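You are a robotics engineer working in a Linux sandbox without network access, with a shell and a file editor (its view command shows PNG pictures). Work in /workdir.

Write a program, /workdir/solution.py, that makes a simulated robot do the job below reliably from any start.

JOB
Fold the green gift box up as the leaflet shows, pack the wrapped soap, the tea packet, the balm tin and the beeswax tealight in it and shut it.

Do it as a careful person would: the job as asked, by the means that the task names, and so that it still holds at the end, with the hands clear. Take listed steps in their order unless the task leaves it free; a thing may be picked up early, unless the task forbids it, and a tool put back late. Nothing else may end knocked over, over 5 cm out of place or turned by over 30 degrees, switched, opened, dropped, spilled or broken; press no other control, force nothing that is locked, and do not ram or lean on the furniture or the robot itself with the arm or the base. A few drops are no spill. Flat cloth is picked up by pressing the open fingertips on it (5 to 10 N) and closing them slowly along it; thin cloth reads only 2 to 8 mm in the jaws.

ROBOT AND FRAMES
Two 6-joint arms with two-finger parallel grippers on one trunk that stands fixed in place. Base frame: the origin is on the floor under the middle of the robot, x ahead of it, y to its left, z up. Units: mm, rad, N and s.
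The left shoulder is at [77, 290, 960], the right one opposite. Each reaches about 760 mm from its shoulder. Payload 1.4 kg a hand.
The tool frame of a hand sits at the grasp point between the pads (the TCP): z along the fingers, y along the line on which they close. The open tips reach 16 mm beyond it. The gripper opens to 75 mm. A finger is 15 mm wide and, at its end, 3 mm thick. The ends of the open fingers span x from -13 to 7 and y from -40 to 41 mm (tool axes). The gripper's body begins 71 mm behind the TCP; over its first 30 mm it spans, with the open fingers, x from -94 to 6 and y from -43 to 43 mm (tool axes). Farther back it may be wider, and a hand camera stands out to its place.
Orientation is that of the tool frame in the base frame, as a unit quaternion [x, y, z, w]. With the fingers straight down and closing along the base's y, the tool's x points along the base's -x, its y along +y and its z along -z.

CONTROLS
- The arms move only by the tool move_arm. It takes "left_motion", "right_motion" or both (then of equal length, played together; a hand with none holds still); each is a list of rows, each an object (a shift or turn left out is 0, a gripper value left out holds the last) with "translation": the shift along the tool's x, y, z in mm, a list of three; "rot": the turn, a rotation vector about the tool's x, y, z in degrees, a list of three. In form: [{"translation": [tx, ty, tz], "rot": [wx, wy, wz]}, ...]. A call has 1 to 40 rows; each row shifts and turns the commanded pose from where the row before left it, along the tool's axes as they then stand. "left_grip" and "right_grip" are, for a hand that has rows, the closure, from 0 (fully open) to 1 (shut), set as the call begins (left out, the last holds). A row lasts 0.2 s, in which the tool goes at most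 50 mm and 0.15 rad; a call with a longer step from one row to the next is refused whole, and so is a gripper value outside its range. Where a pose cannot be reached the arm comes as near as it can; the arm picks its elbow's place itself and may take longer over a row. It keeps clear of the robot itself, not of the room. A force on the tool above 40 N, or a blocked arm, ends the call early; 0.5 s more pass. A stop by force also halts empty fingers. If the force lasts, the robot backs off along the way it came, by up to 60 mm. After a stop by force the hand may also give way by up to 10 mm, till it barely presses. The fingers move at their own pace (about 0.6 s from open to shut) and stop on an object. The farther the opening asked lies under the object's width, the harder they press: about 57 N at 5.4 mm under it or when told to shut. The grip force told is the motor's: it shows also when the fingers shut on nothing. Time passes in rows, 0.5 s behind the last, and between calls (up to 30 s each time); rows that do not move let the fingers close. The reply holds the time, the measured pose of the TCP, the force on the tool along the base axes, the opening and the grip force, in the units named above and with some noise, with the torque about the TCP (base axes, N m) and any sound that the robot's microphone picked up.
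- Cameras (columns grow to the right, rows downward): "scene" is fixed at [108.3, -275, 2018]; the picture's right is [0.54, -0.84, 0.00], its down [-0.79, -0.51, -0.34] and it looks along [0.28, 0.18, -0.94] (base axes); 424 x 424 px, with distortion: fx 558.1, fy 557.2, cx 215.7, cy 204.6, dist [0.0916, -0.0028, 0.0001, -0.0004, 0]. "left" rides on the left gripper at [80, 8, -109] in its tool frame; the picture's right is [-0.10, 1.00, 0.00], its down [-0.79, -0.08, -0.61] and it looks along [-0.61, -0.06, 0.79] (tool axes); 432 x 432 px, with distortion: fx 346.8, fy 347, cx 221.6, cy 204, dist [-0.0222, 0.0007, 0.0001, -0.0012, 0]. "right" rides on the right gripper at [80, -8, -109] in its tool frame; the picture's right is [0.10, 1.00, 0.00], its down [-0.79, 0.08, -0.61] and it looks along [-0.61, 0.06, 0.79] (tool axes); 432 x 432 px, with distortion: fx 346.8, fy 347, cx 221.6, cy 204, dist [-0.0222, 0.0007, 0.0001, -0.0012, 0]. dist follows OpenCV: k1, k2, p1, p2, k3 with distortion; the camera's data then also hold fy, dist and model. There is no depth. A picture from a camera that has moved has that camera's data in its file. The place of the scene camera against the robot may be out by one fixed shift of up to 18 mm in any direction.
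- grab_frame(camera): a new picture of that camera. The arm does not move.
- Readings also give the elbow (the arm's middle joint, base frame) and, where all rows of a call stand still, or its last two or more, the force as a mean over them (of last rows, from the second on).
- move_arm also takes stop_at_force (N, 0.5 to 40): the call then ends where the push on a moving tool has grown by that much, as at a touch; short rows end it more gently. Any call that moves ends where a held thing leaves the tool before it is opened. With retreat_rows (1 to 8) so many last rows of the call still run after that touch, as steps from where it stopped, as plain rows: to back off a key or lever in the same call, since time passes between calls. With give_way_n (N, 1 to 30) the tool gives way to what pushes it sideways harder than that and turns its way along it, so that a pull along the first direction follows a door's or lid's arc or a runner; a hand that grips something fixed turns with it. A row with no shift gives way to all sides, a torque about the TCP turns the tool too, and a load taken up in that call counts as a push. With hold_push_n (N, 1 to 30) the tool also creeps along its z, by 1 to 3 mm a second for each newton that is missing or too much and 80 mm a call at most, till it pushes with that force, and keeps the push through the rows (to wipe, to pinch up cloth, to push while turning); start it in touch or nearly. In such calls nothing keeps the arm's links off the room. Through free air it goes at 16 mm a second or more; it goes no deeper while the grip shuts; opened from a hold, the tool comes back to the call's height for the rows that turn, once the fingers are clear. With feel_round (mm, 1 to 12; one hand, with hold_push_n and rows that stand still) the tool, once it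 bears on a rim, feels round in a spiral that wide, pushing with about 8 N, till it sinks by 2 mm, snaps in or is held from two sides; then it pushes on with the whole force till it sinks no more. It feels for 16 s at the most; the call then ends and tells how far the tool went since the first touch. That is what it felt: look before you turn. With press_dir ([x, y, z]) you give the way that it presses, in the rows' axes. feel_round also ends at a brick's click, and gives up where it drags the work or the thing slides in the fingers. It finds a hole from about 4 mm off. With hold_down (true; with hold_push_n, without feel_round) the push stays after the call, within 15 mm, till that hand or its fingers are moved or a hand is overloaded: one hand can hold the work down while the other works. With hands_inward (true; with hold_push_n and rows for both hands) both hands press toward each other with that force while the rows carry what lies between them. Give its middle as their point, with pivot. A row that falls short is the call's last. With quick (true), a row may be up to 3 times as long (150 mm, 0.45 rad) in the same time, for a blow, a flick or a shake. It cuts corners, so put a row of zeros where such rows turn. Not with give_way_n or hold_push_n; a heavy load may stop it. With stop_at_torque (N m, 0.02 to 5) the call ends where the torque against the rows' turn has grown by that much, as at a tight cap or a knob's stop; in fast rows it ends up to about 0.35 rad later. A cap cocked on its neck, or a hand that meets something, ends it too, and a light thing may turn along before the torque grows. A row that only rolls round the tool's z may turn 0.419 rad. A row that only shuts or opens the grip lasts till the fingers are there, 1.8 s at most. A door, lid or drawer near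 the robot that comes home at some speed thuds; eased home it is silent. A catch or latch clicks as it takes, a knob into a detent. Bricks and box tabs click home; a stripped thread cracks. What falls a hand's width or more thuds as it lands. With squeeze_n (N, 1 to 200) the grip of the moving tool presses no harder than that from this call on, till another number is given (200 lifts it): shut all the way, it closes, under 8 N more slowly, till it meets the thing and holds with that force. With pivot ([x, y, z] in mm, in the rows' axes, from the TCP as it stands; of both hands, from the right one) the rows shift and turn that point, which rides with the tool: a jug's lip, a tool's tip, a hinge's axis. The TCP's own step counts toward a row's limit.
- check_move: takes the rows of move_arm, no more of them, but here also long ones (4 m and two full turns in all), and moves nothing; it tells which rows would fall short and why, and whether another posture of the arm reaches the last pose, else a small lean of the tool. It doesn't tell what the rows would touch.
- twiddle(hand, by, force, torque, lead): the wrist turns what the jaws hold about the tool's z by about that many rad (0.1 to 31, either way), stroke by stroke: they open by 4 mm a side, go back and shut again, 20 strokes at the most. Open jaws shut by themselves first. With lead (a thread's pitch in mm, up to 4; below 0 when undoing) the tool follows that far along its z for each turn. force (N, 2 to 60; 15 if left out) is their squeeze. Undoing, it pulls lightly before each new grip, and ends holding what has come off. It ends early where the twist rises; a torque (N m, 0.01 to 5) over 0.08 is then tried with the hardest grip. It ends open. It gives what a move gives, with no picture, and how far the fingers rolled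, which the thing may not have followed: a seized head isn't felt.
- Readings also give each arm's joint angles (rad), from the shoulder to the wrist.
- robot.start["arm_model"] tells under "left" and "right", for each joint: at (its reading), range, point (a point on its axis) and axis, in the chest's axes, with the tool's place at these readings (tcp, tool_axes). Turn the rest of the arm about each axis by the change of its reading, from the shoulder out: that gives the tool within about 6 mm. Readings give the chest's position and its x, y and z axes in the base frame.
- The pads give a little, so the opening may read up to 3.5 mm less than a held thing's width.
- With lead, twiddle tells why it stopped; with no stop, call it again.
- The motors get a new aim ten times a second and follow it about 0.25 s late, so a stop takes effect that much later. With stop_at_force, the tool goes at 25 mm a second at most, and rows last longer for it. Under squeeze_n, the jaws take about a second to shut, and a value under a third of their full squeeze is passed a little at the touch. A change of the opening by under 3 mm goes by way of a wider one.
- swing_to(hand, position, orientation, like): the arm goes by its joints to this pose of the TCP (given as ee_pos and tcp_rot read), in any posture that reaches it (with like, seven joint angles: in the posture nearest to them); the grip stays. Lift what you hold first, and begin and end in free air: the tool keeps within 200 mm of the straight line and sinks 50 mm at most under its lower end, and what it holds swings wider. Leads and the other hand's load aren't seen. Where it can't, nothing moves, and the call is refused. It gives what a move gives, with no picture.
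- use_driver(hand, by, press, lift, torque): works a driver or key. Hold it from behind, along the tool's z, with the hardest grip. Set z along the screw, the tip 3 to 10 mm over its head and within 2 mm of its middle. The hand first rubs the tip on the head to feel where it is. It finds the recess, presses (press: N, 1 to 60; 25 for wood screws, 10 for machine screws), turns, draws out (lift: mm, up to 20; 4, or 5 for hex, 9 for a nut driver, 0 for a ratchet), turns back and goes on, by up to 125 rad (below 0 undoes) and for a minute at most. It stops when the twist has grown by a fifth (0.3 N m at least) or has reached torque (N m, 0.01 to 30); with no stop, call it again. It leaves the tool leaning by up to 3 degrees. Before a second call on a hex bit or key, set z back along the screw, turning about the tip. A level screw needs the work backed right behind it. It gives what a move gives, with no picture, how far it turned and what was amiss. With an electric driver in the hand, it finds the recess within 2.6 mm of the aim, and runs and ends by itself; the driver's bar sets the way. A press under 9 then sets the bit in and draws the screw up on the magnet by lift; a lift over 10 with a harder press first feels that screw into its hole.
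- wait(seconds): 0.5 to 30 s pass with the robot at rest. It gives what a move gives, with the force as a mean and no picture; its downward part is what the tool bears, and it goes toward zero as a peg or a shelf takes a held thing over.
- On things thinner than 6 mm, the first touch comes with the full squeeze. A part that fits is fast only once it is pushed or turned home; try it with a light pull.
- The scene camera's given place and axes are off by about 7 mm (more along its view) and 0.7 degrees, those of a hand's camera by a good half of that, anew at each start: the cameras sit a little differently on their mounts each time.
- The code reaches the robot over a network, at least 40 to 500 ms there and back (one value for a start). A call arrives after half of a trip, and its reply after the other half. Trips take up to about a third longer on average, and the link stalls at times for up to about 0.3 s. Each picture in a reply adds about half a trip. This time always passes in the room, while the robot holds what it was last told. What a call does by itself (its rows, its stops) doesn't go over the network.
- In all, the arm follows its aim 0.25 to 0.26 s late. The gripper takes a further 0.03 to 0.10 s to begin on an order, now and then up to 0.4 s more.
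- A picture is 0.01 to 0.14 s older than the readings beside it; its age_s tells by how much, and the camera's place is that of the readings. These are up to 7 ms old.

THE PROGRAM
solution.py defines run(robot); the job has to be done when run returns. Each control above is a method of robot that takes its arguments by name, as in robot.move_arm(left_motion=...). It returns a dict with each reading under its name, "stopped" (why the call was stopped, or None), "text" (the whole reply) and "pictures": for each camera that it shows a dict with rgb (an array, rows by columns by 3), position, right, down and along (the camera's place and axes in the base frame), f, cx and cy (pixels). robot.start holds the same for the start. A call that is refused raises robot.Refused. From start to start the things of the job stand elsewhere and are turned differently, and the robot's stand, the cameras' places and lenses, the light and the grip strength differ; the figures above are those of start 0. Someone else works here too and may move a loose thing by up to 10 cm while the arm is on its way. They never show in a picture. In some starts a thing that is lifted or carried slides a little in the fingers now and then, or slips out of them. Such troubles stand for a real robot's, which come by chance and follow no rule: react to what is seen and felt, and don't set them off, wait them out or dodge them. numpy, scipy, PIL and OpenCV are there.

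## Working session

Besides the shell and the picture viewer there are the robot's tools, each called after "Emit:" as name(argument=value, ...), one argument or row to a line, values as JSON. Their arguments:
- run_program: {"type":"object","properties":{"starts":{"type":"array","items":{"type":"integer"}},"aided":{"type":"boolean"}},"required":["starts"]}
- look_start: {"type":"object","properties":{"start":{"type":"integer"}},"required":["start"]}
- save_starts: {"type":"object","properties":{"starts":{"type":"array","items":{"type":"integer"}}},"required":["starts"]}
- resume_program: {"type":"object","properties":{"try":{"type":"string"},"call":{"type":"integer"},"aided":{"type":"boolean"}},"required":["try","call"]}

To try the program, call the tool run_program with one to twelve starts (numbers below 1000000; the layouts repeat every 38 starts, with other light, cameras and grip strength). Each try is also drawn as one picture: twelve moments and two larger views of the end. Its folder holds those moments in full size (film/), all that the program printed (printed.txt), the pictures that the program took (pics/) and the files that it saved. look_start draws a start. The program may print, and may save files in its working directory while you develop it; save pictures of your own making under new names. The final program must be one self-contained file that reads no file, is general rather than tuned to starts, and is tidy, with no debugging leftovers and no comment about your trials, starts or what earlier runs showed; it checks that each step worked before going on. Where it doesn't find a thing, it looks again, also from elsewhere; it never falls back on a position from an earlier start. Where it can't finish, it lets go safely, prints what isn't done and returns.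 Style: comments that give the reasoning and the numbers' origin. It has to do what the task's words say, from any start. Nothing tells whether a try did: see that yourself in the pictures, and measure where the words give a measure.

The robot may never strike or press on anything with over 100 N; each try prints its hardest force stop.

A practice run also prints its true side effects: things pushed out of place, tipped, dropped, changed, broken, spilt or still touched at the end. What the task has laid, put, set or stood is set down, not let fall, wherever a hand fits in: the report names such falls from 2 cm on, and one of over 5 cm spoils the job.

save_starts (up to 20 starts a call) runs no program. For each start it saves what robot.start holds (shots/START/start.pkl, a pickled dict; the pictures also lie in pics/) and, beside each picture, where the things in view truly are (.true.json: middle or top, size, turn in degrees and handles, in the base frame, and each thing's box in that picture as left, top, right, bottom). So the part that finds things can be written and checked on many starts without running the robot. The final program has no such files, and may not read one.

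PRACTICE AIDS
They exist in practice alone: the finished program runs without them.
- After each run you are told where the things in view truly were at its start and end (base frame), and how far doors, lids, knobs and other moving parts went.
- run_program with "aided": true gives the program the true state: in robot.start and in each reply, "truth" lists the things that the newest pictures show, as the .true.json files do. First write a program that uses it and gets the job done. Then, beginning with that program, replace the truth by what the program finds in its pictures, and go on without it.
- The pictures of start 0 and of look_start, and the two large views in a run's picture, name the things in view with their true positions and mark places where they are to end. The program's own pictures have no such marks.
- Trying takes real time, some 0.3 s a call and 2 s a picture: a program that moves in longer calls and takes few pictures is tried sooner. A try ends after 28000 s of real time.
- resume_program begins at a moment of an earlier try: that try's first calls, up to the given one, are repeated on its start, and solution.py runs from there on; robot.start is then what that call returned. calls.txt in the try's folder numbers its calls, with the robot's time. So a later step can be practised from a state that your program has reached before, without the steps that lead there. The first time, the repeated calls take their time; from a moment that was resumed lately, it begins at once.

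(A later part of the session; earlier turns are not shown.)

```bash
cd /workdir; cat dev/kin.py dev/cam.py dev/model.py dev/rig.py
```

```text
import numpy as np
from scipy.spatial.transform import Rotation as Rot

def unit(v):
    v=np.asarray(v,float); return v/np.linalg.norm(v)
def rotv(v):
    v=np.asarray(v,float); a=np.linalg.norm(v)
    if a<1e-12: return np.eye(3)
    x,y,z=v/a
    K=np.array([[0,-z,y],[z,0,-x],[-y,x,0]])
    return np.eye(3)+np.sin(a)*K+(1-np.cos(a))*K@K
def Rx(a): return rotv([a,0,0])
def Ry(a): return rotv([0,a,0])
def Rz(a): return rotv([0,0,a])
def logR(R): return Rot.from_matrix(R).as_rotvec()
def ortho(M):
    u,_,v=np.linalg.svd(M); return u@v
def tool_R(z,x):
    z=unit(z);x=np.array(x,float);x=unit(x-z*(x@z))
    return np.column_stack([x,np.cross(z,x),z])
D=np.pi/180
JI=[0,1,3,4,5,6]
SIDE={'left':1.0,'right':-1.0}
QMIN=np.array([-2.583,-1.536,0.24,-1.536,0.035,-2.059]);QMAX=np.array([3.019,2.059,3.054,1.536,3.107,2.059])
L1,L2,A2=264.0,np.hypot(245,60),np.arctan2(245,60)-np.pi/2
def fk(hand,q,full=False):
    s=SIDE[hand]
    b=np.array([60,300*s,960.]);R0=Rz(-s*q[0]);y=R0[:,1]
    d=lambda a:R0@np.array([np.sin(a),0,np.cos(a)])
    p1=b+20*R0[:,0];p2=p1+L1*d(q[1]);p3=p2+L2*d(q[1]+q[2]+A2)
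    a=q[1]+q[2]+q[3];w=p3+74*d(a)
    R=R0@Ry(a);ax5=-s*R[:,0]
    R=R@Rx(-s*(q[4]-np.pi/2));ax6=-s*R[:,2]
    R=R@Rz(-s*q[5])
    p=w+R@[44,0,166.3]
    if full: return p,R,np.array([b,p1,p2,p3,w,w]),np.array([[0,0,-s],y,y,y,ax5,ax6])
    return p,R
def jac(hand,q):
    p,R,P,A=fk(hand,q,True)
    return np.vstack([np.cross(A,p-P).T,A.T])
def ik(hand,p,R):
    """returns q, margin (rad; negative when out of reach)"""
    s=SIDE[hand]
    w=np.asarray(p)-R@[44,0,166.3]-[60,300*s,960.]
    yaw=np.arctan2(w[1],w[0]);M=Rz(-yaw)@R
    z=M[:,2];e=np.arcsin(np.clip(-z[1],-1,1));a=np.arctan2(z[0],z[2])%(2*np.pi)
    N=Rx(-e)@Ry(-a)@M;roll=np.arctan2(N[1,0],N[0,0])
    r=np.hypot(w[0],w[1])-20-74*np.sin(a);h=w[2]-74*np.cos(a)
    L=np.hypot(r,h);c=(L*L-L1*L1-L2*L2)/(2*L1*L2)
    el=np.arccos(np.clip(c,-1,1))
    q1=np.arctan2(r,h)-np.arctan2(L2*np.sin(el),L1+L2*np.cos(el))
    q=np.array([-s*yaw,q1,el-A2,a-q1-el+A2,np.pi/2-s*e,-s*roll])
    m=min((q-QMIN).min(),(QMAX-q).min())
    m=min(m,(512-L)/100)
    return q,m
import cv2
class Cam:
    def __init__(s,pic):
        s.rgb=pic.get('rgb'); s.p=np.array(pic['position'],float)
        s.R=ortho(np.column_stack([pic['right'],pic['down'],pic['along']]))
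        s.f=np.array([pic['f'],pic.get('fy',pic['f'])]); s.c=np.array([pic['cx'],pic['cy']])
        s.dist=np.array(pic.get('dist',[0]*5),float)
    def px_cam(s,X):
        z=np.maximum(X[...,2],1e-3); x=X[...,0]/z; y=X[...,1]/z
        k1,k2,p1,p2,k3=s.dist; r2=np.minimum(x*x+y*y,2.0); g=1+r2*(k1+r2*(k2+r2*k3))
        return np.stack([x*g+2*p1*x*y+p2*(r2+2*x*x),y*g+p1*(r2+2*y*y)+2*p2*x*y],-1)*s.f+s.c
    def px(s,P): return s.px_cam((np.asarray(P,float)-s.p)@s.R)
    def ray(s,uv):
        uv=np.asarray(uv,float)
        K=np.array([[s.f[0],0,s.c[0]],[0,s.f[1],s.c[1]],[0,0,1]])
        n=cv2.undistortPoints(uv.reshape(-1,1,2),K,s.dist).reshape(uv.shape)
        return np.concatenate([n,np.ones(uv.shape[:-1]+(1,))],-1)@s.R.T
    def on_plane(s,uv,z):
        d=s.ray(uv); return s.p+d*((z-s.p[2])/d[...,2:3])
EZ=np.array([0,0,1.]);TABLE=730.
def _mirror(poly): return [(-x,y) for x,y in poly[::-1]]
def _sym(half): return half+_mirror(half)
# name: parent, a point of the crease, way out from it, outline (flat blank)
PANELS={'base':(None,None,None,_sym([(86.4,-69),(86.4,69)])),
 'front':('base',(0,-69),(0,-1),_sym([(88,-118),(88,-69)])),
 'top':('front',(0,-118),(0,-1),_sym([(84.7,-124.8),(84.7,-118)])),
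 'inner':('top',(0,-124.8),(0,-1),_sym([(82.5,-173.3),(84.7,-124.8)])),
 'back':('base',(0,69),(0,1),_sym([(87,69),(87,118)])),
 'lid':('back',(0,118),(0,1),_sym([(84,118),(84,246)])),
 'flap':('lid',(0,246),(0,1),_sym([(77.5,246),(67,287.5)]))}
for _s,_n in((1,'+'),(-1,'-')):
    _f=(lambda p:p) if _s>0 else _mirror
    PANELS['side'+_n]=('base',(86.4*_s,0),(_s,0),_f([(86.4,-65.7),(136,-65.7),(136,65.7),(86.4,65.7)]))
    PANELS['fear'+_n]=('side'+_n,(86.4*_s,-65.7),(0,-1),_f([(91,-125.2),(124.5,-125.2),(134.5,-104.5),(134.5,-65.7),(91,-65.7)]))
    PANELS['bear'+_n]=('side'+_n,(86.4*_s,65.7),(0,1),_f([(91,65.7),(134.5,65.7),(134.5,102.5),(125,122),(91,122)]))
    PANELS['wing'+_n]=('lid',(82*_s,195),(_s,0),_f([(82,125),(92,128),(107,140),(118,157),(124,169.5),(124,224),(82,238.5)]))
def _cloud(poly,step=14):
    poly=np.array(poly,np.float32);P=[]
    for a,b in zip(poly,np.roll(poly,-1,0)):
        n=int(np.ceil(np.linalg.norm(b-a)/step));P+=[a+(b-a)*k/n for k in range(n)]
    lo,hi=poly.min(0),poly.max(0)
    P+=[(x,y) for x in np.arange(lo[0]+step,hi[0],step*1.3) for y in np.arange(lo[1]+step,hi[1],step*1.3) if cv2.pointPolygonTest(poly,(float(x),float(y)),False)>0]
    return np.c_[np.array(P),np.full(len(P),1.5)]
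CLOUD={n:_cloud(v[3]) for n,v in PANELS.items()}
TRUE={'left side':'side-','right side':'side+','left front ear':'fear-','right front ear':'fear+','left back ear':'bear-','right back ear':'bear+','front wall':'front','wall top':'top','inner wall':'inner','back wall':'back','lid':'lid','lid flap':'flap','left lid wing':'wing-','right lid wing':'wing+'}
class Box:
    def __init__(s,xy,yaw,ang=None):
        s.place(xy,yaw);s.ang={n:0. for n in PANELS};s.ang.update(ang or {})
    def place(s,xy,yaw): s.p=np.array([xy[0],xy[1],TABLE]);s.yaw=yaw;s.R=Rz(yaw*D)
    def bent(s,ang): return Box(s.p,s.yaw,{**s.ang,**ang})
    def at(s,*v): return s.p+s.R@np.array(v,float)
    def frame(s,n):
        par,c,u,_=PANELS[n]
        if par is None: return s.R,s.p
        R,t=s.frame(par);c=np.array([*c,1.5]);Q=rotv(np.cross([*u,0],EZ)*s.ang[n]*D)
        return R@Q,t+R@(c-Q@c)
    def crease(s,n):
        """point on the crease, way out and way up of the panel lying unfolded"""
        par,c,u,_=PANELS[n];R,t=s.frame(par)
        return t+R@[*c,1.5],R@[*u,0],R[:,2]
    def cloud(s,skip=()):
        out=[]
        for n in PANELS:
            if n not in skip: R,t=s.frame(n);out.append(CLOUD[n]@R.T+t)
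        return np.vstack(out)
import pickle
from scipy.spatial.distance import cdist
np.set_printoptions(precision=1,suppress=True,linewidth=200)
HANDS=('left','right');OTHER={'left':'right','right':'left'}
SAG=np.array([0,.04,0,.3,.2,0])*D;BL=np.array([.24,.08,.05,.05,.08,.09])*D;FR=np.array([8,22,18,15,16,16])*1e-3
KP=np.array([80,80,80,10,10,10.]);TIP=np.array([0,0,16.])
CAMP={'right':np.array([80,-8,-109.]),'left':np.array([80,8,-109.])}
class Trouble(Exception): pass
def grav(h,q):
    p,R,P,A=fk(h,q,True)
    ms=[(1.47,(P[1]+P[2])/2,1),(0.98,(P[2]+P[3])/2,2),(0.47,(P[3]+P[4])/2,3),(0.4,P[4]+R[:,2]*20,4),(0.75,P[4]+R@[5,0,80],5)]
    return np.array([sum(m*9.81e-3*((c[0]-P[j][0])*A[j][1]-(c[1]-P[j][1])*A[j][0]) for m,c,k in ms if k>=j) for j in range(6)])
def _hand_balls(op,s):
    L=[]
    def seg(a,b,n,r0,r1=None):
        for t in np.linspace(0,1,n): L.append(np.r_[np.array(a)*(1-t)+np.array(b)*t,r0+((r1 or r0)-r0)*t])
    for k in(1,-1):
        seg((0,k*(op/2+2),11),(-3,k*(op/2+5),-45),6,5,11)
        seg((-12,k*(op/2+3),2),(-80,k*(op/2+10),-58),7,5,14)
        seg((-12,k*44,-72),(-76,k*44,-72),4,18)
    seg((-12,0,-72),(-76,0,-72),4,20)
    seg((-44,0,-100),(-44,0,-166),4,32)
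    seg((80,8*s,-109),(80,8*s,-109),1,20)
    seg((60,6*s,-107),(0,0,-105),4,10)
    return np.array(L)
_HB={}
def balls(h,q,op=0):
    key=(h,int(op/5+.5)*5)
    if key not in _HB: _HB[key]=_hand_balls(key[1],SIDE[h])
    p,R,P,A=fk(h,q[:6],True);H=_HB[key].copy();H[:,:3]=H[:,:3]@R.T+p
    t=np.linspace(0,1,7)[:,None]
    return np.vstack([H,np.c_[P[4]+(P[3]-P[4])*t[::3],[34]*3],np.c_[P[3]+(P[2]-P[3])*t,[36]*7]])
FAR=np.r_[_hand_balls(0,1)[:,2]<-15,[True]*10]
def gap(a,b): return (cdist(a[:,:3],b[:,:3])-a[:,3:]-b[:,3]).min()
def cloud_gap(a,c): return (cdist(a[:,:3],c).min(1)-a[:,3]).min()
def body_gap(a):
    e=np.maximum(np.c_[a[:,0]-160,np.abs(a[:,1])-420,a[:,2]-860],0)
    return (np.linalg.norm(e,axis=1)-a[:,3]).min()
def down(pitch=0,yaw=0,roll=0): return Rz(yaw*D)@Ry(np.pi-pitch*D)@Rz(roll*D)
def tipat(t,R,off=TIP,F=None):
    off=np.asarray(off,float)
    return (np.asarray(t,float)-R@off,R)+(() if F is None else (np.asarray(F,float),off))
def strain(J,push): return max(np.abs(push[3])/0.108,np.abs(push).max()/0.15,np.linalg.norm(J[:3]@push)/102,np.linalg.norm(J[3:]@push)/0.29)
class Arm:
    def __init__(s,h,r,cal=None):
        s.h=h;s.held=None;s.off=np.zeros(6);s.base=np.zeros(6);s.cam=np.zeros(6)
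        if cal: s.off,s.base,s.cam=[np.array(cal[k]) for k in('off','base','cam')]
        s.o=np.array([60,300*SIDE[h],960.]);s.read(r);s.qc=s.q.copy();s.qd=s.q.copy();s.dir=np.zeros(6);s.bias=np.zeros(6)
    def read(s,r):
        s.pr=np.array(r[s.h+'_ee_pos']);s.Rr=Rot.from_quat(r[s.h+'_tcp_rot']).as_matrix()
        s.q=np.array(r[s.h+'_joint angles'])[JI];s.op=r[s.h+'_opening'];s.F=np.array(r[s.h+'_force']);s.M=np.array(r[s.h+'_torque'])
    def true(s,q,lag=0):
        p,R=fk(s.h,q+s.off+SAG*grav(s.h,q)+BL*lag);B=rotv(s.base[3:])
        return s.o+B@(p-s.o)+s.base[:3],B@R
    def rough(s,p,R,*_):
        B=rotv(s.base[3:]);q,m=ik(s.h,s.o+(np.asarray(p,float)-s.o-s.base[:3])@B,B.T@R)
        return q,min(m,(q-s.off-QMIN).min(),(QMAX-q+s.off).min())
    def motor(s,p,R):
        q,m=s.rough(p,R);q=q-s.off
        return q-SAG*grav(s.h,q),m
    def world(s,q,op=None):
        a=balls(s.h,q,s.op if op is None else op);a[:,:3]=s.o+(a[:,:3]-s.o)@rotv(s.base[3:]).T+s.base[:3];return a
    def now(s): return s.world(s.q+s.off)
    def pose(s): return s.true(s.q,np.clip((s.q-s.qc)/(0.6*FR),-1,1))
    def aim(s): return s.true(s.qd)
    def target(s,p,R,F=None,off=TIP):
        q,m=s.motor(p,R)
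        for k in range(20):
            if m>=0.04: break
            t=p+R@off;R=rotv(unit(np.cross(t-s.o,EZ))*D)@R;p=t-R@off;q,m=s.motor(p,R)
        else: raise Trouble('%s arm cannot reach %s (%.2f)'%(s.h,p,m))
        push=np.zeros(6)
        if F is not None:
            J=jac(s.h,q);push=(J[:3].T@F+J[3:].T@np.cross(R@off,F))/1000/KP
            push/=max(1,strain(J,push))
        return np.r_[q,push]
    def most(s,p,R,F,off=TIP):
        J=jac(s.h,s.rough(p,R)[0]);return 1/strain(J,(J[:3].T@F+J[3:].T@np.cross(R@off,F))/1000/KP)
    def rows(s,qs):
        out=[]
        for qd in qs:
            push=qd[6:] if len(qd)>6 else np.zeros(6);qd=qd[:6]
            s.dir=np.clip(s.dir+(qd-s.qd)/0.002,-1,1);s.qd=qd
            qc=np.clip(qd+(FR+BL)*s.dir+s.bias+push,QMIN+0.03,QMAX-0.03)
            p0,R0=fk(s.h,s.qc);p,R=fk(s.h,qc);w=logR(R0.T@R)
            f=max(1,np.linalg.norm(p-p0)/49,np.linalg.norm(w)/0.147)
            if f>1: qc=s.qc+(qc-s.qc)/f*0.98;p,R=fk(s.h,qc);w=logR(R0.T@R)
            out.append({'translation':(R0.T@(p-p0)).tolist(),'rot':(w/D).tolist()});s.qc=qc
        return out
class Rig:
    def __init__(s,robot,start=None):
        s.robot=robot;s.r=s.last=robot.start;s.log=[];s.n=0;s.box=None
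        s.arm={h:Arm(h,s.r,CAL.get((start,h))) for h in HANDS}
        s.home={h:s.arm[h].rough([290,330*SIDE[h],960],down(5,0))[0] for h in HANDS}
        if RESUME:
            for h,v in RESUME['arms'].items(): s.arm[h].qc,s.arm[h].qd,s.arm[h].dir,s.arm[h].bias=map(np.array,v)
            s.box=Box(*RESUME['box']);s.n=RESUME['n']
    def take(s,r,tag=''):
        s.n+=1;s.last=r
        if 'left_ee_pos' in r:
            s.r=r
            for a in s.arm.values(): a.read(r)
        s.log.append(dict(n=s.n,tag=tag,r={k:v for k,v in r.items() if k!='pictures'},pics=r.get('pictures'),qc={h:a.qc for h,a in s.arm.items()},pose={h:a.pose() for h,a in s.arm.items()},
            arms={h:[v.tolist() for v in(a.qc,a.qd,a.dir,a.bias)] for h,a in s.arm.items()},box=s.box and (s.box.p.tolist(),s.box.yaw,dict(s.box.ang))))
        return r
    def playq(s,paths,grip=None,**kw):
        n=max(len(v) for v in paths.values());paths={h:v+[v[-1]]*(n-len(v)) for h,v in paths.items()}
        for i in range(0,n,40):
            a={h+'_motion':s.arm[h].rows(v[i:i+40]) for h,v in paths.items()}
            if i==0: a.update({h+'_grip':g for h,g in(grip or {}).items()})
            r=s.take(s.robot.move_arm(**a,**kw),'move')
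            if 'out of reach' in r['text']: raise Trouble([x for x in r['text'].split('\n') if 'out of reach' in x][0])
            if r['stopped']:
                print(s.n,'STOPPED',r['stopped'])
                for h in HANDS:
                    a=s.arm[h];a.qc=ik(h,a.pr,a.Rr)[0];a.qd=a.qc.copy();a.dir[:]=0;a.bias[:]=0
                return False
        return True
    def play(s,h,poses,g=None,**kw): return s.playq({h:[s.arm[h].target(*w) for w in poses]},None if g is None else {h:g},**kw)
    def line(s,h,p,R=None,step=25,start=None):
        p0,R0=start or s.arm[h].aim();R=R0 if R is None else R;p=np.array(p,float);w=logR(R0.T@R)
        n=int(max(1,np.ceil(np.linalg.norm(p-p0)/step),np.ceil(np.linalg.norm(w)/0.1)))
        return [(p0+(p-p0)*k/n,R0@rotv(w*k/n)) for k in range(1,n+1)]
    def go(s,h,p,R=None,step=25,g=None,**kw): return s.play(h,s.line(h,p,R,step),g,**kw)
    def jrows(s,h,q0,q1):
        F=[fk(h,q0+(q1-q0)*k) for k in np.linspace(0,1,9)]
        n=int(np.ceil(max(max(np.linalg.norm(a[0]-b[0])/40,np.linalg.norm(logR(a[1].T@b[1]))/0.125) for a,b in zip(F,F[1:]))*8+1e-6))
        return [q0+(q1-q0)*k/(n+.4) for k in range(1,n+1)]+[q0+(q1-q0)*(n+.3)/(n+.4),q1]
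    def room(s,h,qs,op,cloud=None,other=None,tips=False):
        """least clearance (mm, beyond what is needed) along joint readings qs"""
        m=99
        for q,cloud in zip(qs,cloud if isinstance(cloud,list) else [cloud]*len(qs)):
            a=s.arm[h].world(q,op);m=min(m,body_gap(a)-12)
            if other is not None: m=min(m,gap(a,other)-30)
            if not tips: a=a[FAR]
            m=min(m,(a[:,2]-a[:,3]).min()-TABLE-3)
            if cloud is not None: m=min(m,cloud_gap(a,cloud)-2)
        return m
    def rate(s,h,poses,op,cloud=None,other=None,floor=-99):
        qs=[];m=99
        for w in poses:
            q,x=s.arm[h].rough(*w);qs.append(q);m=min(m,(x-0.08)*120)
            if m<min(0,floor) or m<-5: return m-50
        return min(m,s.room(h,qs,op,cloud,other))
    def travel(s,h,p=None,R=None,g=None):
        A=s.arm[h];q0=A.qd+A.off;q1=s.home[h] if p is None else A.target(p,R)[:6]+A.off
        cloud=s.box and s.box.cloud();other=s.arm[OTHER[h]].now();op=max(A.op,0 if g is None else 75*(1-g))
        def up(q,dz):
            p,R=fk(h,q);v=A.o-p;v[2]=0
            for back in(0,30,60,100):
                u,m=ik(h,p+EZ*dz+unit(v)*back,R)
                if m>0.08: return u
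            return q
        best=None
        for via in([],[up(q0,70),up(q1,70)],[up(q0,140),up(q1,140)],[up(q0,90),s.home[h],up(q1,90)],[s.home[h]]):
            Q=[q0]+via+[q1];qs=[a+(b-a)*k for a,b in zip(Q,Q[1:]) for k in np.linspace(0,1,2+int(np.abs(b-a).max()/0.1))]
            ends=min(s.room(h,[q0,q1],op,cloud,other,True),15);m=s.room(h,qs,op,cloud,other,True)
            if best is None or m>best[0]+2: best=(m,Q)
            if m>=ends-2: break
        m,Q=best;A.bias[:]=0
        O=s.arm[OTHER[h]]
        if m<0 and p is not None and not O.held and np.abs(O.qd+O.off-s.home[O.h]).max()>0.05:
            s.travel(O.h);return s.travel(h,p,R,g)
        if m<0: print('travel',h,'tight %.0f'%m)
        Q=[A.qd]+[q-A.off for q in Q[1:]]
        return s.playq({h:[q for a,b in zip(Q,Q[1:]) for q in s.jrows(h,a,b)]},None if g is None else {h:g})
    def settle(s,h,w,tol=1.5,its=3,gain=0.8):
        a=s.arm[h];t=a.target(*w);q=t[:6]
        for it in range(its):
            pp,RR=a.pose();e=q-a.motor(pp,RR)[0]
            if np.linalg.norm(pp+RR@TIP-w[0]-w[1]@TIP)<tol and np.linalg.norm(logR(RR.T@w[1]))<0.015: break
            big=np.abs(e)>0.003;new=np.where(big,np.sign(e),a.dir)
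            lead=a.qc-a.q-t[6:];load=np.where(np.abs(lead)>FR,lead-FR*np.sign(lead),0)
            qc=np.where(big,a.q+t[6:]+load+e*gain+FR*new,a.qc)
            a.dir=new;a.qd=q;a.bias=qc-q-t[6:]-(FR+BL)*new
            if not s.playq({h:[t]*2}): break
    def grab(s,c): return s.take(s.robot.grab_frame(camera=c),'grab '+c)
    def save(s): pickle.dump(s.log,open('log.pkl','wb'))
    def T(s): return {TRUE.get(n,n):t for t in s.last['truth'] for n in[t['name'].replace('green gift box ','')]}
    def angs(s,*names):
        T=s.T();return ' '.join('%s %s'%(n,T[n]['now']) for n in (names or PANELS) if n in T and (names or abs(T[n]['now'])>1.5))
    def know(s,*cams):
        for c in cams or ('scene',):
            s.grab(c);T=s.T();b=T.get('green gift box')
            if b: s.box.place(b['centre'],b['yaw'])
            s.box.ang.update({n:T[n]['now'] for n in PANELS if n in T})
        print(s.n,'box',s.box.p[:2],s.box.yaw,b and b['tilt'],' '.join('%s %.0f'%(n,a) for n,a in s.box.ang.items() if abs(a)>1.5))
```

```bash
cd /workdir; cat dev/plan.py dev/f1.py
```

```text
from scipy.spatial import cKDTree
WRIST=np.array([44,0,166.3])
def solve(h,p,R):
    """ik for arrays of poses: joint angles, margin, joint points, joint axes"""
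    s=SIDE[h];o=np.array([60,300*s,960.]);w=p-R@WRIST-o;yaw=np.arctan2(w[...,1],w[...,0])
    er=np.stack([np.cos(yaw),np.sin(yaw),0*yaw],-1);ey=np.cross(EZ,er)
    M0,M1,M2=(er[...,None]*R).sum(-2),(ey[...,None]*R).sum(-2),R[...,2,:]
    e=np.arcsin(np.clip(-M1[...,2],-1,1));a=np.arctan2(M0[...,2],M2[...,2])%(2*np.pi);ca,sa=np.cos(a),np.sin(a)
    roll=np.arctan2(np.cos(e)*M1[...,0]+np.sin(e)*(sa*M0[...,0]+ca*M2[...,0]),ca*M0[...,0]-sa*M2[...,0])
    r=np.hypot(w[...,0],w[...,1])-20-74*sa;z=w[...,2]-74*ca;L=np.hypot(r,z)
    el=np.arccos(np.clip((L*L-L1*L1-L2*L2)/(2*L1*L2),-1,1));q1=np.arctan2(r,z)-np.arctan2(L2*np.sin(el),L1+L2*np.cos(el))
    q=np.stack([-s*yaw,q1,el-A2,a-q1-el+A2,np.pi/2-s*e,-s*roll],-1)
    d=lambda t:er*np.sin(t)[...,None]+EZ*np.cos(t)[...,None]
    P=np.stack([o+0*er,o+20*er,o+20*er+L1*d(q1),o+w-74*d(a),o+w,o+w],-2)
    return q,(512-L)/100,P,np.stack([-s*EZ+0*er,ey,ey,ey,-s*d(a+np.pi/2),-s*R[...,2]],-2)
class Poses:
    """a table of poses of one arm, options by steps"""
    def __init__(s,A,table,op):
        s.p,s.R=[np.array([[w[i] for w in row] for row in table]) for i in(0,1)];B=rotv(A.base[3:])
        q,far,P,s.axes=solve(A.h,A.o+(s.p-A.o-A.base[:3])@B,B.T@s.R);s.P=A.o+(P-A.o)@B.T+A.base[:3]
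        s.free=np.minimum(np.minimum(np.minimum(q,q-A.off)-QMIN,QMAX-np.maximum(q,q-A.off)).min(-1),far)
        H=_hand_balls(op,SIDE[A.h]);t=np.linspace(0,1,7)[:,None];P=s.P[...,None,:]
        s.c=np.concatenate([H[:,:3]@np.swapaxes(s.R,-1,-2)+s.p[...,None,:],P[...,4,:,:]+(P[...,3,:,:]-P[...,4,:,:])*t[::3],P[...,3,:,:]+(P[...,2,:,:]-P[...,3,:,:])*t],-2)
        s.r=np.r_[H[:,3],[34]*3,[36]*7]
    def margin(s,cloud):
        c=s.c;e=np.maximum(np.stack([c[...,0]-160,np.abs(c[...,1])-420,c[...,2]-860],-1),0)
        m=np.minimum((s.free-0.08)*120,(np.linalg.norm(e,axis=-1)-s.r).min(-1)-12)
        m=np.minimum(m,(c[...,2]-s.r)[...,FAR].min(-1)-TABLE-3).min(-1);ok=m>-5
        if cloud is not None and ok.any():
            d=cKDTree(cloud).query(c[ok][...,FAR,:],distance_upper_bound=65)[0]-s.r[FAR]-2;m[ok]=np.minimum(m[ok],d.min((-1,-2)))
        return m
    def most(s,F):
        arm=np.cross(s.axes,(s.p+s.R@TIP)[...,None,:]-s.P);push=arm@F/1000/KP
        return 1/np.max([np.abs(push[...,3])/0.108,np.abs(push).max(-1)/0.15,np.linalg.norm((arm*push[...,None]).sum(-2),axis=-1)/102,np.linalg.norm((s.axes*push[...,None]).sum(-2),axis=-1)/0.29],0)
def holds_of(b,h,points,cloud):
    A=b.arm[h];opts=[(need,t,down(pit,np.arctan2(*(t-A.o)[1::-1])/D+da,roll),pit*.05+abs(da)*.02) for need,t in points for pit in(10,18,25,32,40,48) for da in(0,-30,30,-60,60) for roll in(0,45,-45,90,-90)]
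    T=Poses(A,[[tipat(t,R),tipat(t+EZ*50,R)] for _,t,R,_ in opts],0);m=T.margin(cloud);N=np.minimum(T.most(-EZ)[:,0],20)
    cost=np.array([o[3] for o in opts])+40*np.maximum(0,1-N/[o[0] for o in opts]);keep=np.argsort(cost-np.minimum(m,15))[:200]
    return [opts[i][1:3] for i in keep],m[keep],cost[keep],T.c[keep,0],T.r
def plan_pair(b,options,op,points,cloud,swept,extra=None,hands=HANDS):
    """options: (cost, poses, what)"""
    best=(-99,);cost=np.array([o[0] for o in options])
    for h in hands:
        T=Poses(b.arm[h],[o[1] for o in options],op);m=T.margin(cloud);order=[i for i in np.argsort(cost-np.minimum(m,15))[:40] if m[i]>-5]
        if not order: continue
        holds,mh,ch,C,r=holds_of(b,OTHER[h],points,swept);ts=np.array([t for t,_ in holds])
        for i in order:
            if min(m[i],15)-cost[i]<best[0]: break
            v=np.minimum(mh,min(m[i],15))-cost[i]-ch-(extra(options[i][2],ts) if extra else 0);j=np.nonzero(v>best[0])[0]
            if not len(j): continue
            g=((cdist(C[j].reshape(-1,3),T.c[i].reshape(-1,3))-np.tile(T.r,T.c.shape[1])).min(1).reshape(len(j),-1)-r).min(1)-30
            v=v[j]-np.maximum(0,np.minimum(mh[j],min(m[i],15))-g);k=v.argmax()
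            if v[k]>best[0]: best=(v[k],np.array([m[i],mh[j[k]],g[k]]),h,options[i][2],*holds[j[k]])
    return best
def pair(b,*a,**k):
    best=plan_pair(b,*a,**k)
    if DRY: raise Trouble(best)
    if best[0]<-25 or best[1].min()<-8: raise Trouble('no way to reach %s'%(best[:2],))
    print('pair %.0f'%best[0],best[2],best[1],best[3],(best[4]-b.box.p)@b.box.R,'pitch %.0f'%(np.arccos(-best[5][2,2])/D))
    return best[2:]
DRY=False
def job(b):
    if not RESUME:
        b.box=Box([396,-121],9.1);b.travel("left");b.travel("right");drag(b,[400,-175],10)
    b.know();G=b.box.ang
    def must(test,act):
        for k in range(2):
            if test(): return
            act();b.know()
        if not test(): raise Trouble('failed')
    if G['inner']<60:
        for n in('side+','side-'): must(lambda:G[n]>68,lambda:overfold(b,n))
        for n in('fear+','fear-','bear+','bear-'): must(lambda:G[n]>68,lambda:ear(b,n))
        must(lambda:bend(b.box,'top')>70,lambda:overfold(b,'top',155))
        must(lambda:G['front']>35,lambda:overfold(b,'front',90))
        roll_in(b);b.know()
    must(lambda:G['wing+']>9,lambda:Bridge(b,'wing+').run())
    must(lambda:G['wing+']>80,lambda:overfold(b,'wing+',158))
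    must(lambda:G['wing-']>9,lambda:Bridge(b,'wing-').run())
    must(lambda:G['wing-']>80,lambda:overfold(b,'wing-',158))
    must(lambda:G['flap']>25,lambda:Bridge(b,'flap').run())
    must(lambda:G['back']>25,lambda:raise_lid(b))
def run(robot):
    b=Rig(robot,19)
    try: job(b)
    except Trouble as e: print('TROUBLE',e)
    finally: b.save()
```

```bash
cd /workdir; cat dev/skills.py
```

```text
LEN={'side':49.6,'wing':42,'flap':41.5,'top':55.3,'fron':50.5}
def bend(B,name): return B.ang[name]+(B.ang['inner'] if name=='top' else 0)
def straddle(u,sg,lean,tilt):
    """tool pointing down and closing along u; lean turns it about u, tilt lifts the finger on the +u side"""
    return rotv(np.cross(u,EZ)*tilt*D)@rotv(u*lean*D)@np.column_stack([np.cross(sg*u,-EZ),sg*u,-EZ])
def corner(R): return -5*np.clip(R[2,0]/0.1,-1,1)
def spots(name): return {'side':(0,-35,35),'wing':(0,-15,15),'flap':(0,-35,35),'top':(0,),'fron':(0,)}[name[:4]]
class Bridge:
    def __init__(s,b,name,hands=HANDS,top=28):
        s.b,s.name,s.top=b,name,top;s.L=LEN[name[:4]];c,s.u,_=b.box.crease(name);s.k=np.cross(s.u,EZ)
        s.op=75 if s.L>45 else 70;s.d=s.op+1.5-s.L*np.cos(bend(b.box,name)*D)-(4.5 if s.L>45 else 6.5);best=[];cloud=b.box.cloud([name])
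        opts=[(e,sg,lean) for e in spots(name) for sg in(1,-1) for lean in(0,15,-15,25,-25,35,-35)];table=[]
        for e,s.sg,s.lean in opts: s.H=c+s.k*e;s.H[2]=TABLE;table.append([s.W(0),s.W(top,o=62),s.W(0,50)])
        for h in hands:
            T=Poses(b.arm[h],table,70);m=T.margin(cloud);N=T.most(-EZ)[:,:2].min(1)
            best+=[(min(x,15)-abs(o[2])*.1-abs(o[0])*.05+min(n,24)*1.5,x,n,h,o) for x,n,o in zip(m,N,opts)]
        _,m,n,s.h,(e,s.sg,s.lean)=max(best);s.H=c+s.k*e;s.H[2]=TABLE;s.A=b.arm[s.h];print('bridge',name,s.h,'margin %.0f N %.0f'%(m,n),e,s.sg,s.lean)
    def W(s,tilt,z=0,F=None,o=None):
        R=straddle(s.u,s.sg,s.lean,tilt)
        return tipat(s.H-s.u*s.d+EZ*(3+z),R,[corner(straddle(s.u,s.sg,s.lean,0)),-s.sg*((o or s.op)/2+1.5),16],None if F is None else -EZ*F)
    def r(s,tag):
        b,A=s.b,s.A;p,R=A.pose();f=[p+R@[s.W(0,0,1)[3][0],k*s.sg*A.op/2,16]-s.H for k in(-1,1)]
        s.M=(A.M+np.cross(p-s.H-f[0],A.F)/1000)@s.k
        print('  %d %s in %.0f/%.0f out %.0f/%.0f tilt %.1f op %.1f M %.2f'%(b.n,tag,f[0]@s.u,f[0][2],f[1]@s.u,f[1][2],np.arcsin(s.sg*R[2,1])/D,A.op,s.M),b.angs(*(('front','top','inner') if s.name in('top','front') else (s.name,))))
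    def tilt(s,t,sq=None,g=None,o=None,N=None,rate=3):
        o0,N0=s.o,s.N;s.o=o or s.A.op;s.N=N or N0;n=int(max(3,abs(t-s.t)/rate))
        s.b.play(s.h,[s.W(s.t+(t-s.t)*k,0,N0+(s.N-N0)*k,o0+(s.o-o0)*k) for k in np.arange(1,n+1)/n],g,**({'squeeze_n':sq} if sq else {}));s.t=t
    def run(s,N=24):
        b,h,W,A=s.b,s.h,s.W,s.A;s.N=N;s.t=t0=-np.arcsin(3/s.op)/D-0.3;s.o=s.op;g=1-s.op/75
        if b.room(h,[A.rough(*W(t,z))[0] for t,z in((0,0),(35,0),(0,60))],s.op,None,b.arm[OTHER[h]].now())<15: b.travel(OTHER[h])
        b.travel(h,*W(t0,50),g=g);b.grab(h);b.go(h,*W(t0,8),step=12);b.settle(h,W(t0,6))
        b.play(h,[W(t0,z) for z in(4,2,0,-2,-3)]+[W(t0,0,N*f) for f in(.25,.5,.75,1,1)]);s.r('down')
        for k in range(4):
            if s.M<0.6: break
            s.tilt(s.t+0.5);s.r('rock')
        t0=s.t;ok=False
        for i,top in enumerate((s.top-6,s.top,s.top,s.top)):
            s.tilt(t0,12,1,o=A.op-6,N=24);s.tilt(t0);s.r('squeezed');s.tilt(top);s.r('tilted');ok=A.op>s.L-6
            s.o=A.op;s.tilt(top,200,g,o=s.op)
            if not ok or i==3: break
            s.tilt(t0,rate=4,N=20);p,R=A.pose();e=p+R@W(t0,0,1)[3]-(s.H-s.u*s.d);e[2]=0;s.H=s.H+e*.7
        b.play(h,[W(s.t,0,s.N*f) for f in(.6,.3,0)]+[W(s.t,z) for z in(10,30,50,70)]);A.bias[:]=0
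        return ok
def press(b,h,t,R,N=20):
    A=b.arm[h];off=[corner(R),0,16];W=lambda z,F=None:tipat(t+EZ*z,R,off,F)
    if b.room(h,[A.rough(*W(z))[0] for z in(0,50)],0,None,b.arm[OTHER[h]].now())<10: b.travel(OTHER[h])
    b.travel(h,*W(50),g=1);N=min(N,A.most(*W(0),-EZ));b.play(h,[W(z) for z in(38,26,16,10,6,3,0,-2)])
    while not b.play(h,[W(0,-EZ*N*f) for f in(.2,.4,.6,.8,1)]): N*=.8
    A.held=W,N;print('  hold %.0f'%N,A.F)
def unpress(b,h):
    W,N=b.arm[h].held;b.arm[h].held=None;b.play(h,[W(0,-EZ*N*f) for f in(.6,.3,0)]+[W(z) for z in(10,30,50,70)])
def hold_points(B,name):
    if name[:4]=='wing': P=[(18,x*(1 if name[4]=='+' else -1),y) for x in(-32,) for y in(140,165,195,225)]
    elif name=='flap': P=[(18,x,y) for x in(-25,0,25) for y in(148,160)]
    elif name[:4]=='side': P=[(18,x,y) for x in(-45,0,45) for y in(-50,0,50)]+[(23,0,95),(23,0,-95)]
    elif name=='top': P=[(15,0,0),(15,0,25),(18,0,95),(20,0,140)]
    elif name=='front': P=[(max(15,750/(69-y)),x,y) for x in(-35,0,35) for y in(-10,5,20)]
    elif name=='roll': P=[(14,0,30),(18,0,95),(19,0,110)]
    else: P=[(10,0,y) for y in(10,95,-95,170,220)]
    return [(n,B.at(x,y,3)) for n,x,y in P]
YIELD={'side':170,'wing':150,'flap':200,'top':220,'fron':230}
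def overfold(b,name,end=146):
    B=b.box;L=LEN[name[:4]];c,u,_=B.crease(name);k=np.cross(u,EZ);t0=bend(B,name);r=L-11;V=YIELD[name[:4]]/L;H=max(6.5,V/.7+1)
    kin=('front','top','inner') if name in('top','front') else (name,)
    def tip(th,dep):
        if th<=90: return np.array([L*np.cos(th*D)+1,L*np.sin(th*D)-dep])
        return r*np.array([np.cos((th-2.5)*D),np.sin((th-2.5)*D)])
    def W(v,o,F=None):
        e,sg,lean,tilt=o;R=straddle(u,sg,lean,tilt)
        return tipat(c+k*e+u*v[0]+EZ*v[1],R,[corner(straddle(u,sg,lean,0)),-sg*2,16],F)
    dep=min(11,L*np.sin(t0*D)-1);pre=tip(t0,dep)+[14,1];ths=[t0,max(t0,60),min(100,end),end]
    work=[(abs(lean)*.1+abs(e)*.04+abs(tilt+5)*.2,[W(pre+[0,50],o),W(pre,o)]+[W(tip(t,dep),o) for t in ths[1:]],o) for e in spots(name) for sg in(1,-1) for lean in(0,15,-15,30,-30) for tilt in((-20,-10,-3,6) if t0>7 else (-10,-3,4,10)) for o in[(e,sg,lean,tilt)]]
    def aside(o,ts):
        w=c+k*o[0]+u*L-ts;return 60*np.maximum(0,np.abs(w@k)/(w@u)-.12)
    h,o,t,R=pair(b,work,0,hold_points(B,name),B.cloud(kin),np.vstack([B.bent({name:t}).cloud() for t in ths]),aside);A=b.arm[h]
    def where():
        p,R=A.pose();v=p+R@W(pre,o,EZ)[3]-c;return np.array([v@u,v[2]])
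    def say(tag): print('  %d'%b.n,tag,'tip',where(),b.angs(*kin),b.T().get('green gift box',{}).get('centre'))
    w=c+k*o[0]+u*L-t;u2=u+k*(w@k)/(w@u)
    rad=lambda th:u2*np.cos(th*D)+EZ*np.sin(th*D);tan=lambda th:rad(th+90)
    press(b,OTHER[h],t,R);b.travel(h,*W(pre+[0,50],o),g=1);b.grab(h);b.go(h,*W(pre+[0,4],o),step=12);b.settle(h,W(pre+[0,3],o),2.5)
    if t0<7:
        top=55 if name=='top' else 40
        for attempt in range(3):
            b.play(h,[W([L+10,z],o) for z in(1,-1,-3)]+[W([L+x,-1.5],o,-EZ*4-u2*f) for x,f in((10,0),(7,1),(4,2),(1,2),(1,4),(1,H),(1,H))]);x=where()[0];say('edge')
            up=lambda th:W(tip(th,1.5)+[x-L-1,0],o,-rad(th)*H+tan(th)*V*min(1,th/12))
            b.play(h,[up(th) for th in np.arange(0,top+1,4.)]+[up(top)]);v=where()-[x-L-1,0];say('lift');ok=abs(np.linalg.norm(v)-L)<6
            b.play(h,[W(tip(top,1.5)+[x-L-1,0],o,tan(top)*V*f-rad(top)*H*f*f) for f in(.6,.3,0)]+[W(tip(top,1.5)+[dx,0],o) for dx in(10,22)]+b.line(h,*W([L+12,3],o),10,W(tip(top,1.5)+[22,0],o)))
            b.settle(h,W([L+12,2],o),2);say('back')
            if ok: break
        t0=13;dep=L*np.sin(t0*D)-1
    push=lambda th:W(tip(th,dep),o,tan(th)*V*min(1,(th-t0)/20)-rad(th)*4.5*np.clip((85-th)/45,0,1))
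    th=t0;b.play(h,b.line(h,*W(tip(t0,dep),o),step=5)+[W(tip(t0,dep),o,-u*f) for f in(1.5,3,4.5,4.5)]);say('touch')
    for goal in(40,65,100,130,end):
        if goal<=th or goal>end: continue
        b.play(h,[push(x) for x in np.linspace(th,goal,2+int((goal-th)/7))[1:]]);th=goal
        if th>70: b.settle(h,push(th),1.5 if th==end else 4,5 if th==end else 1)
        say('aim %s'%tip(th,dep))
    A.bias[:]=0;b.play(h,[W(tip(x,dep),o,tan(x)*V*max(0,1-(end-x)/50)) for x in np.arange(end-5,end-70,-10)]+[W(tip(end-70,dep)+[8,z],o) for z in(20,45)]);unpress(b,OTHER[h])
def ear_pose(B,name,al,o,z=0):
    """pinch on an ear that stands at al; o: camera side, lean in the ear's plane, lean of the side wall"""
    sg,lean,inw,first=o;side='side'+name[-1];sx=1 if name[-1]=='+' else -1;sy=-1 if name[0]=='f' else 1
    lim=np.degrees(np.arcsin(min(1,2.5/max(59*np.sin(max(al,0)*D),1))))
    R,t=B.bent({side:90+min(inw,lim),name:al}).frame(name)
    up=np.array([sx,0,0.]);out=np.array([0,sy,0.]);zt=-(up*np.cos(lean*D)+out*np.sin(lean*D))
    T=Rz(sx*sy*max(first-al,0)*D)@R@tool_R(zt,out*sg);p=t+R@(np.array([sx*116,sy*(65.7+(45 if sg>0 else 36)),1.5]))
    return tipat(p-T[:,2]*z,T)
def ear(b,name,end=150):
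    B=b.box;side='side'+name[-1];a0=B.ang[name];als=[a0,20,50,90,120,end]
    work=[(abs(ln)*.1+abs(inw+2)*.2+max(first-a0,0)*.1,[ear_pose(B,name,a0,o,50)]+[ear_pose(B,name,a,o) for a in als]+[ear_pose(B,name,85,o,50)],o) for sg in(1,-1) for ln in(0,12,24,36,-12,-24) for inw in(-2,) for first in(-30,10,25) for o in[(sg,ln,inw,first)]]
    h,o,t,R=pair(b,work,20,hold_points(B,name),B.cloud([name]),np.vstack([B.bent({name:a}).cloud() for a in als]));A=b.arm[h];W=lambda a,z=0:ear_pose(B,name,a,o,z)
    press(b,OTHER[h],t,R);b.travel(h,*W(a0,50),g=.4);b.grab(h);b.settle(h,W(a0,35),3);b.go(h,*W(a0),step=10);b.settle(h,W(a0),2)
    b.play(h,[W(a0)]*4,1,squeeze_n=40);print('  %d pinched'%b.n,A.op,b.angs(name,side));al=a0
    for goal in(45,90,end):
        b.play(h,[W(a) for a in np.linspace(al,goal,2+int((goal-al)/6))[1:]]);al=goal;b.settle(h,W(al),3,2 if al==end else 1)
        print('  %d'%b.n,goal,(A.pose()[0]-W(al)[0])@B.R,'op',A.op,'M',A.M[2],b.angs(name,side))
    b.grab(h);A.bias[:]=0;b.play(h,[W(a) for a in np.arange(end-6,87,-6)]);b.play(h,[W(88)]*3+[W(88,z) for z in(10,25,45,60)],.7,squeeze_n=200);unpress(b,OTHER[h])
def drag(b,xy,yaw,N=7):
    B=b.box;dy=(yaw-B.yaw+180)%360-180;d=np.r_[xy,TABLE]-B.p;at=lambda k:Box(B.p+d*k,B.yaw+dy*k,B.ang);plan={}
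    ends={'left':1,'right':-1} if np.cos(B.yaw*D)>0 else {'left':-1,'right':1}
    for h in HANDS:
        opts=[]
        for y in((200,170,150) if ends[h]>0 else (-30,-95,0) if B.ang['front']<5 else (0,15)):
            for pit in(5,20,35,45):
                for roll in(0,45,-45,90,-90):
                    def W(k,z=0,F=None,y=y,pit=pit,roll=roll,h=h):
                        t=at(k).at(0,y,3+z);w=t-b.arm[h].o;R=down(pit,np.arctan2(w[1],w[0])/D,roll);return tipat(t,R,[corner(R),0,16],F)
                    opts.append((pit*.2+abs(roll)*.01,W,y))
        m=np.min([Poses(b.arm[h],[[o[1](k),o[1](k,50)] for o in opts],0).margin(at(k).cloud()) for k in(0,.5,1)],0)
        i=np.argmax(np.minimum(m,15)-[o[0] for o in opts]);plan[h]=opts[i][1:];print('drag',h,m[i])
    for h in HANDS: b.travel(h,*plan[h][0](0,60),g=1)
    both=lambda L:b.playq({h:[b.arm[h].target(*w) for w in L(*plan[h])] for h in HANDS})
    both(lambda W,y:[W(0,z) for z in(46,34,22,14,8,4,1,-2)]+[W(0,0,-EZ*N*f) for f in(.4,.8,1)])
    n=int(max(np.linalg.norm(at(1).at(0,y,0)-B.at(0,y,0)) for W,y in plan.values())/5)+2
    F=lambda k,y:unit(at(k+.01).at(0,y,0)-at(k).at(0,y,0))*N*0.5-EZ*N
    both(lambda W,y:[W(k,0,F(k,y)) for k in np.arange(n+1)/n])
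    both(lambda W,y:[W(1,0,-EZ*N*f) for f in(1,.6,.2)]+[W(1,z) for z in(10,30,50,70)])
    B.place(xy,yaw)
def roll_in(b):
    B=b.box;c,u,_=B.crease('front');t0=B.ang['front'];L=50.5
    def W(v,o,lean=33,op=75,F=None):
        sg,ln=o;R=straddle(u,sg,ln,-lean)
        return tipat(c+u*v[0]+EZ*v[1],R,[corner(straddle(u,sg,ln,0)),sg*op/2,16],F)
    z0=L*np.sin(t0*D)-8
    def tip(th):
        z=z0+(38-z0)*(th-t0)/(90-t0);return np.array([z/np.tan(th*D)+1.5/np.sin(th*D),z])
    pre=tip(t0)+[24,0]
    work=[(abs(ln)*.1,[W(pre+[0,70],o),W(pre,o),W(tip(t0),o),W(tip(60),o),W(tip(90),o),W([2,12],o,0)],o) for sg in(1,-1) for ln in(0,15,-15,25,-25) for o in[(sg,ln)]]
    h,o,t,R=pair(b,work,50,hold_points(B,'roll'),B.cloud(['front','top','inner']),B.cloud());A=b.arm[h]
    def say(tag):
        p,R=A.pose();f=[p+R@[0,k*o[0]*A.op/2,16]-c for k in(1,-1)];print('  %d %s O %.0f/%.0f I %.0f/%.0f op %.1f'%(b.n,tag,f[0]@u,f[0][2],f[1]@u,f[1][2],A.op),b.angs('front','top','inner','fear+','fear-','back'),[x for x in b.last['text'].split('\n') if 'sound' in x or 'hear' in x or 'click' in x])
    press(b,OTHER[h],t,R);b.travel(h,*W(pre+[0,70],o),g=0);b.grab(h);b.go(h,*W(pre,o),step=12);b.settle(h,W(pre,o),2.5);say('pre')
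    push=lambda th:W(tip(th),o,F=(-u-EZ*(th-t0)/100)*6.5*(th-t0)/(90-t0))
    b.play(h,b.line(h,*W(tip(t0),o),step=5));th=t0;say('touch')
    for goal in(65,90):
        b.play(h,[push(x) for x in np.linspace(th,goal,2+int((goal-th)/7))[1:]]);th=goal
        if th>70: b.settle(h,push(th),2,3)
        say('up %d'%th)
    b.grab('scene');z0=tip(90)[1];op=36
    b.play(h,[W([1,z0],o,33,75+(op-75)*f,-u*6.5-EZ*2) for f in(.2,.55,.9,1,1)],1-op/75);say('narrowed')
    if A.op>op+4: raise Trouble('caught')
    def low():
        p,R=A.pose();return (p+R@[0,-o[0]*A.op/2,16]-c)[2]
    A.bias[:]=0;N=3;ln=33;z=low()
    for k in range(14):
        N=min(N+2.5,22);ln=max(0,ln-8);za=max(12,min(z0,z-12-op*np.sin(ln*D)))
        b.play(h,[W([1,za],o,ln,op,-u*3-EZ*N)]*3);zn=low();say('down N %.0f'%N)
        if zn<z-4: N-=2.5
        z=zn
        if z<17: break
    else: raise Trouble('stuck')
    b.grab(h)
    A.bias[:]=0;b.play(h,[W([1.5,12],o,0,op+(9-op)*f) for f in(.15,.4,.65,.9,1,1,1)],1,squeeze_n=25);say('squeezed');b.grab(h)
    b.play(h,[W([1.5,12],o,0,9)]*4,1,squeeze_n=200);say('hard')
    b.play(h,[W([1.5+8*f,12],o,0,9+16*f) for f in(.5,1,1)],1-25/75);say('opened');b.play(h,[W([9.5,z],o,0,25) for z in(25,45,70,90)]);unpress(b,OTHER[h])

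def plane(B,name):
    c,u,_=B.crease(name);return c,u,np.cross(u,EZ)
def raise_lid(b):
    """closed fingers behind the flap take the lid up and round the back crease"""
    B=b.box;c,u,k=plane(B,'back');f=B.ang['flap']*D;E=np.array([177+41.5*np.cos(f),41.5*np.sin(f)])
    def tip(th):
        M=Rz(th*D)[:2,:2];e,r=M@E,M@[177,0];p=e if e[0]+.3*(r[1]-e[1])>r[0] else r
        return p+[0,-18 if th>10 else -12]
    def W(v,o,F=None):
        e,sg,lean,tilt=o;R=straddle(u,sg,lean,tilt)
        return tipat(c+k*e+u*v[0]+EZ*v[1],R,[0,-sg*2,16],F)
    ths=[0,30,60,95];pre=tip(0)+[18,0];kin=('back','lid','flap','wing+','wing-')
    work=[(abs(lean)*.1+abs(tilt+15)*.2,[W(pre+[0,50],o),W(pre,o)]+[W(tip(t),o) for t in ths[1:]],o) for sg in(1,-1) for lean in(0,15,-15,30,-30) for tilt in(-30,-15,-5) for o in[(0,sg,lean,tilt)]]
    h,o,t,R=pair(b,work,0,[(14,B.at(x,y,3)) for x in(-30,0,30) for y in(-25,-10)],B.cloud(kin),np.vstack([B.bent({'back':t}).cloud() for t in ths]));A=b.arm[h]
    def say(tag):
        p,R=A.pose();v=p+R@TIP-c;print('  %d'%b.n,tag,'tip',np.array([v@u,v[2]]),b.angs('back','lid','flap'),b.T().get('green gift box',{}).get('centre'))
    press(b,OTHER[h],t,R);b.travel(h,*W(pre+[0,50],o),g=1);b.grab(h);b.go(h,*W(pre,o),step=12);b.settle(h,W(pre,o),3)
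    push=lambda th:W(tip(th),o,-u*3+EZ*np.cos(th*D));b.play(h,b.line(h,*W(tip(0),o),step=5)+[push(0)]*2);say('touch');th=0
    for goal in(25,60,95):
        b.play(h,[push(x) for x in np.linspace(th,goal,2+int((goal-th)/4))[1:]]);th=goal;say('aim %s'%tip(th))
    b.settle(h,push(th),3,2);say('up');b.grab('scene');A.bias[:]=0
    b.play(h,[W(tip(x),o) for x in np.arange(90,39,-7)]+[W(tip(40)+[15,z],o) for z in(25,50,75)]);unpress(b,OTHER[h])
```

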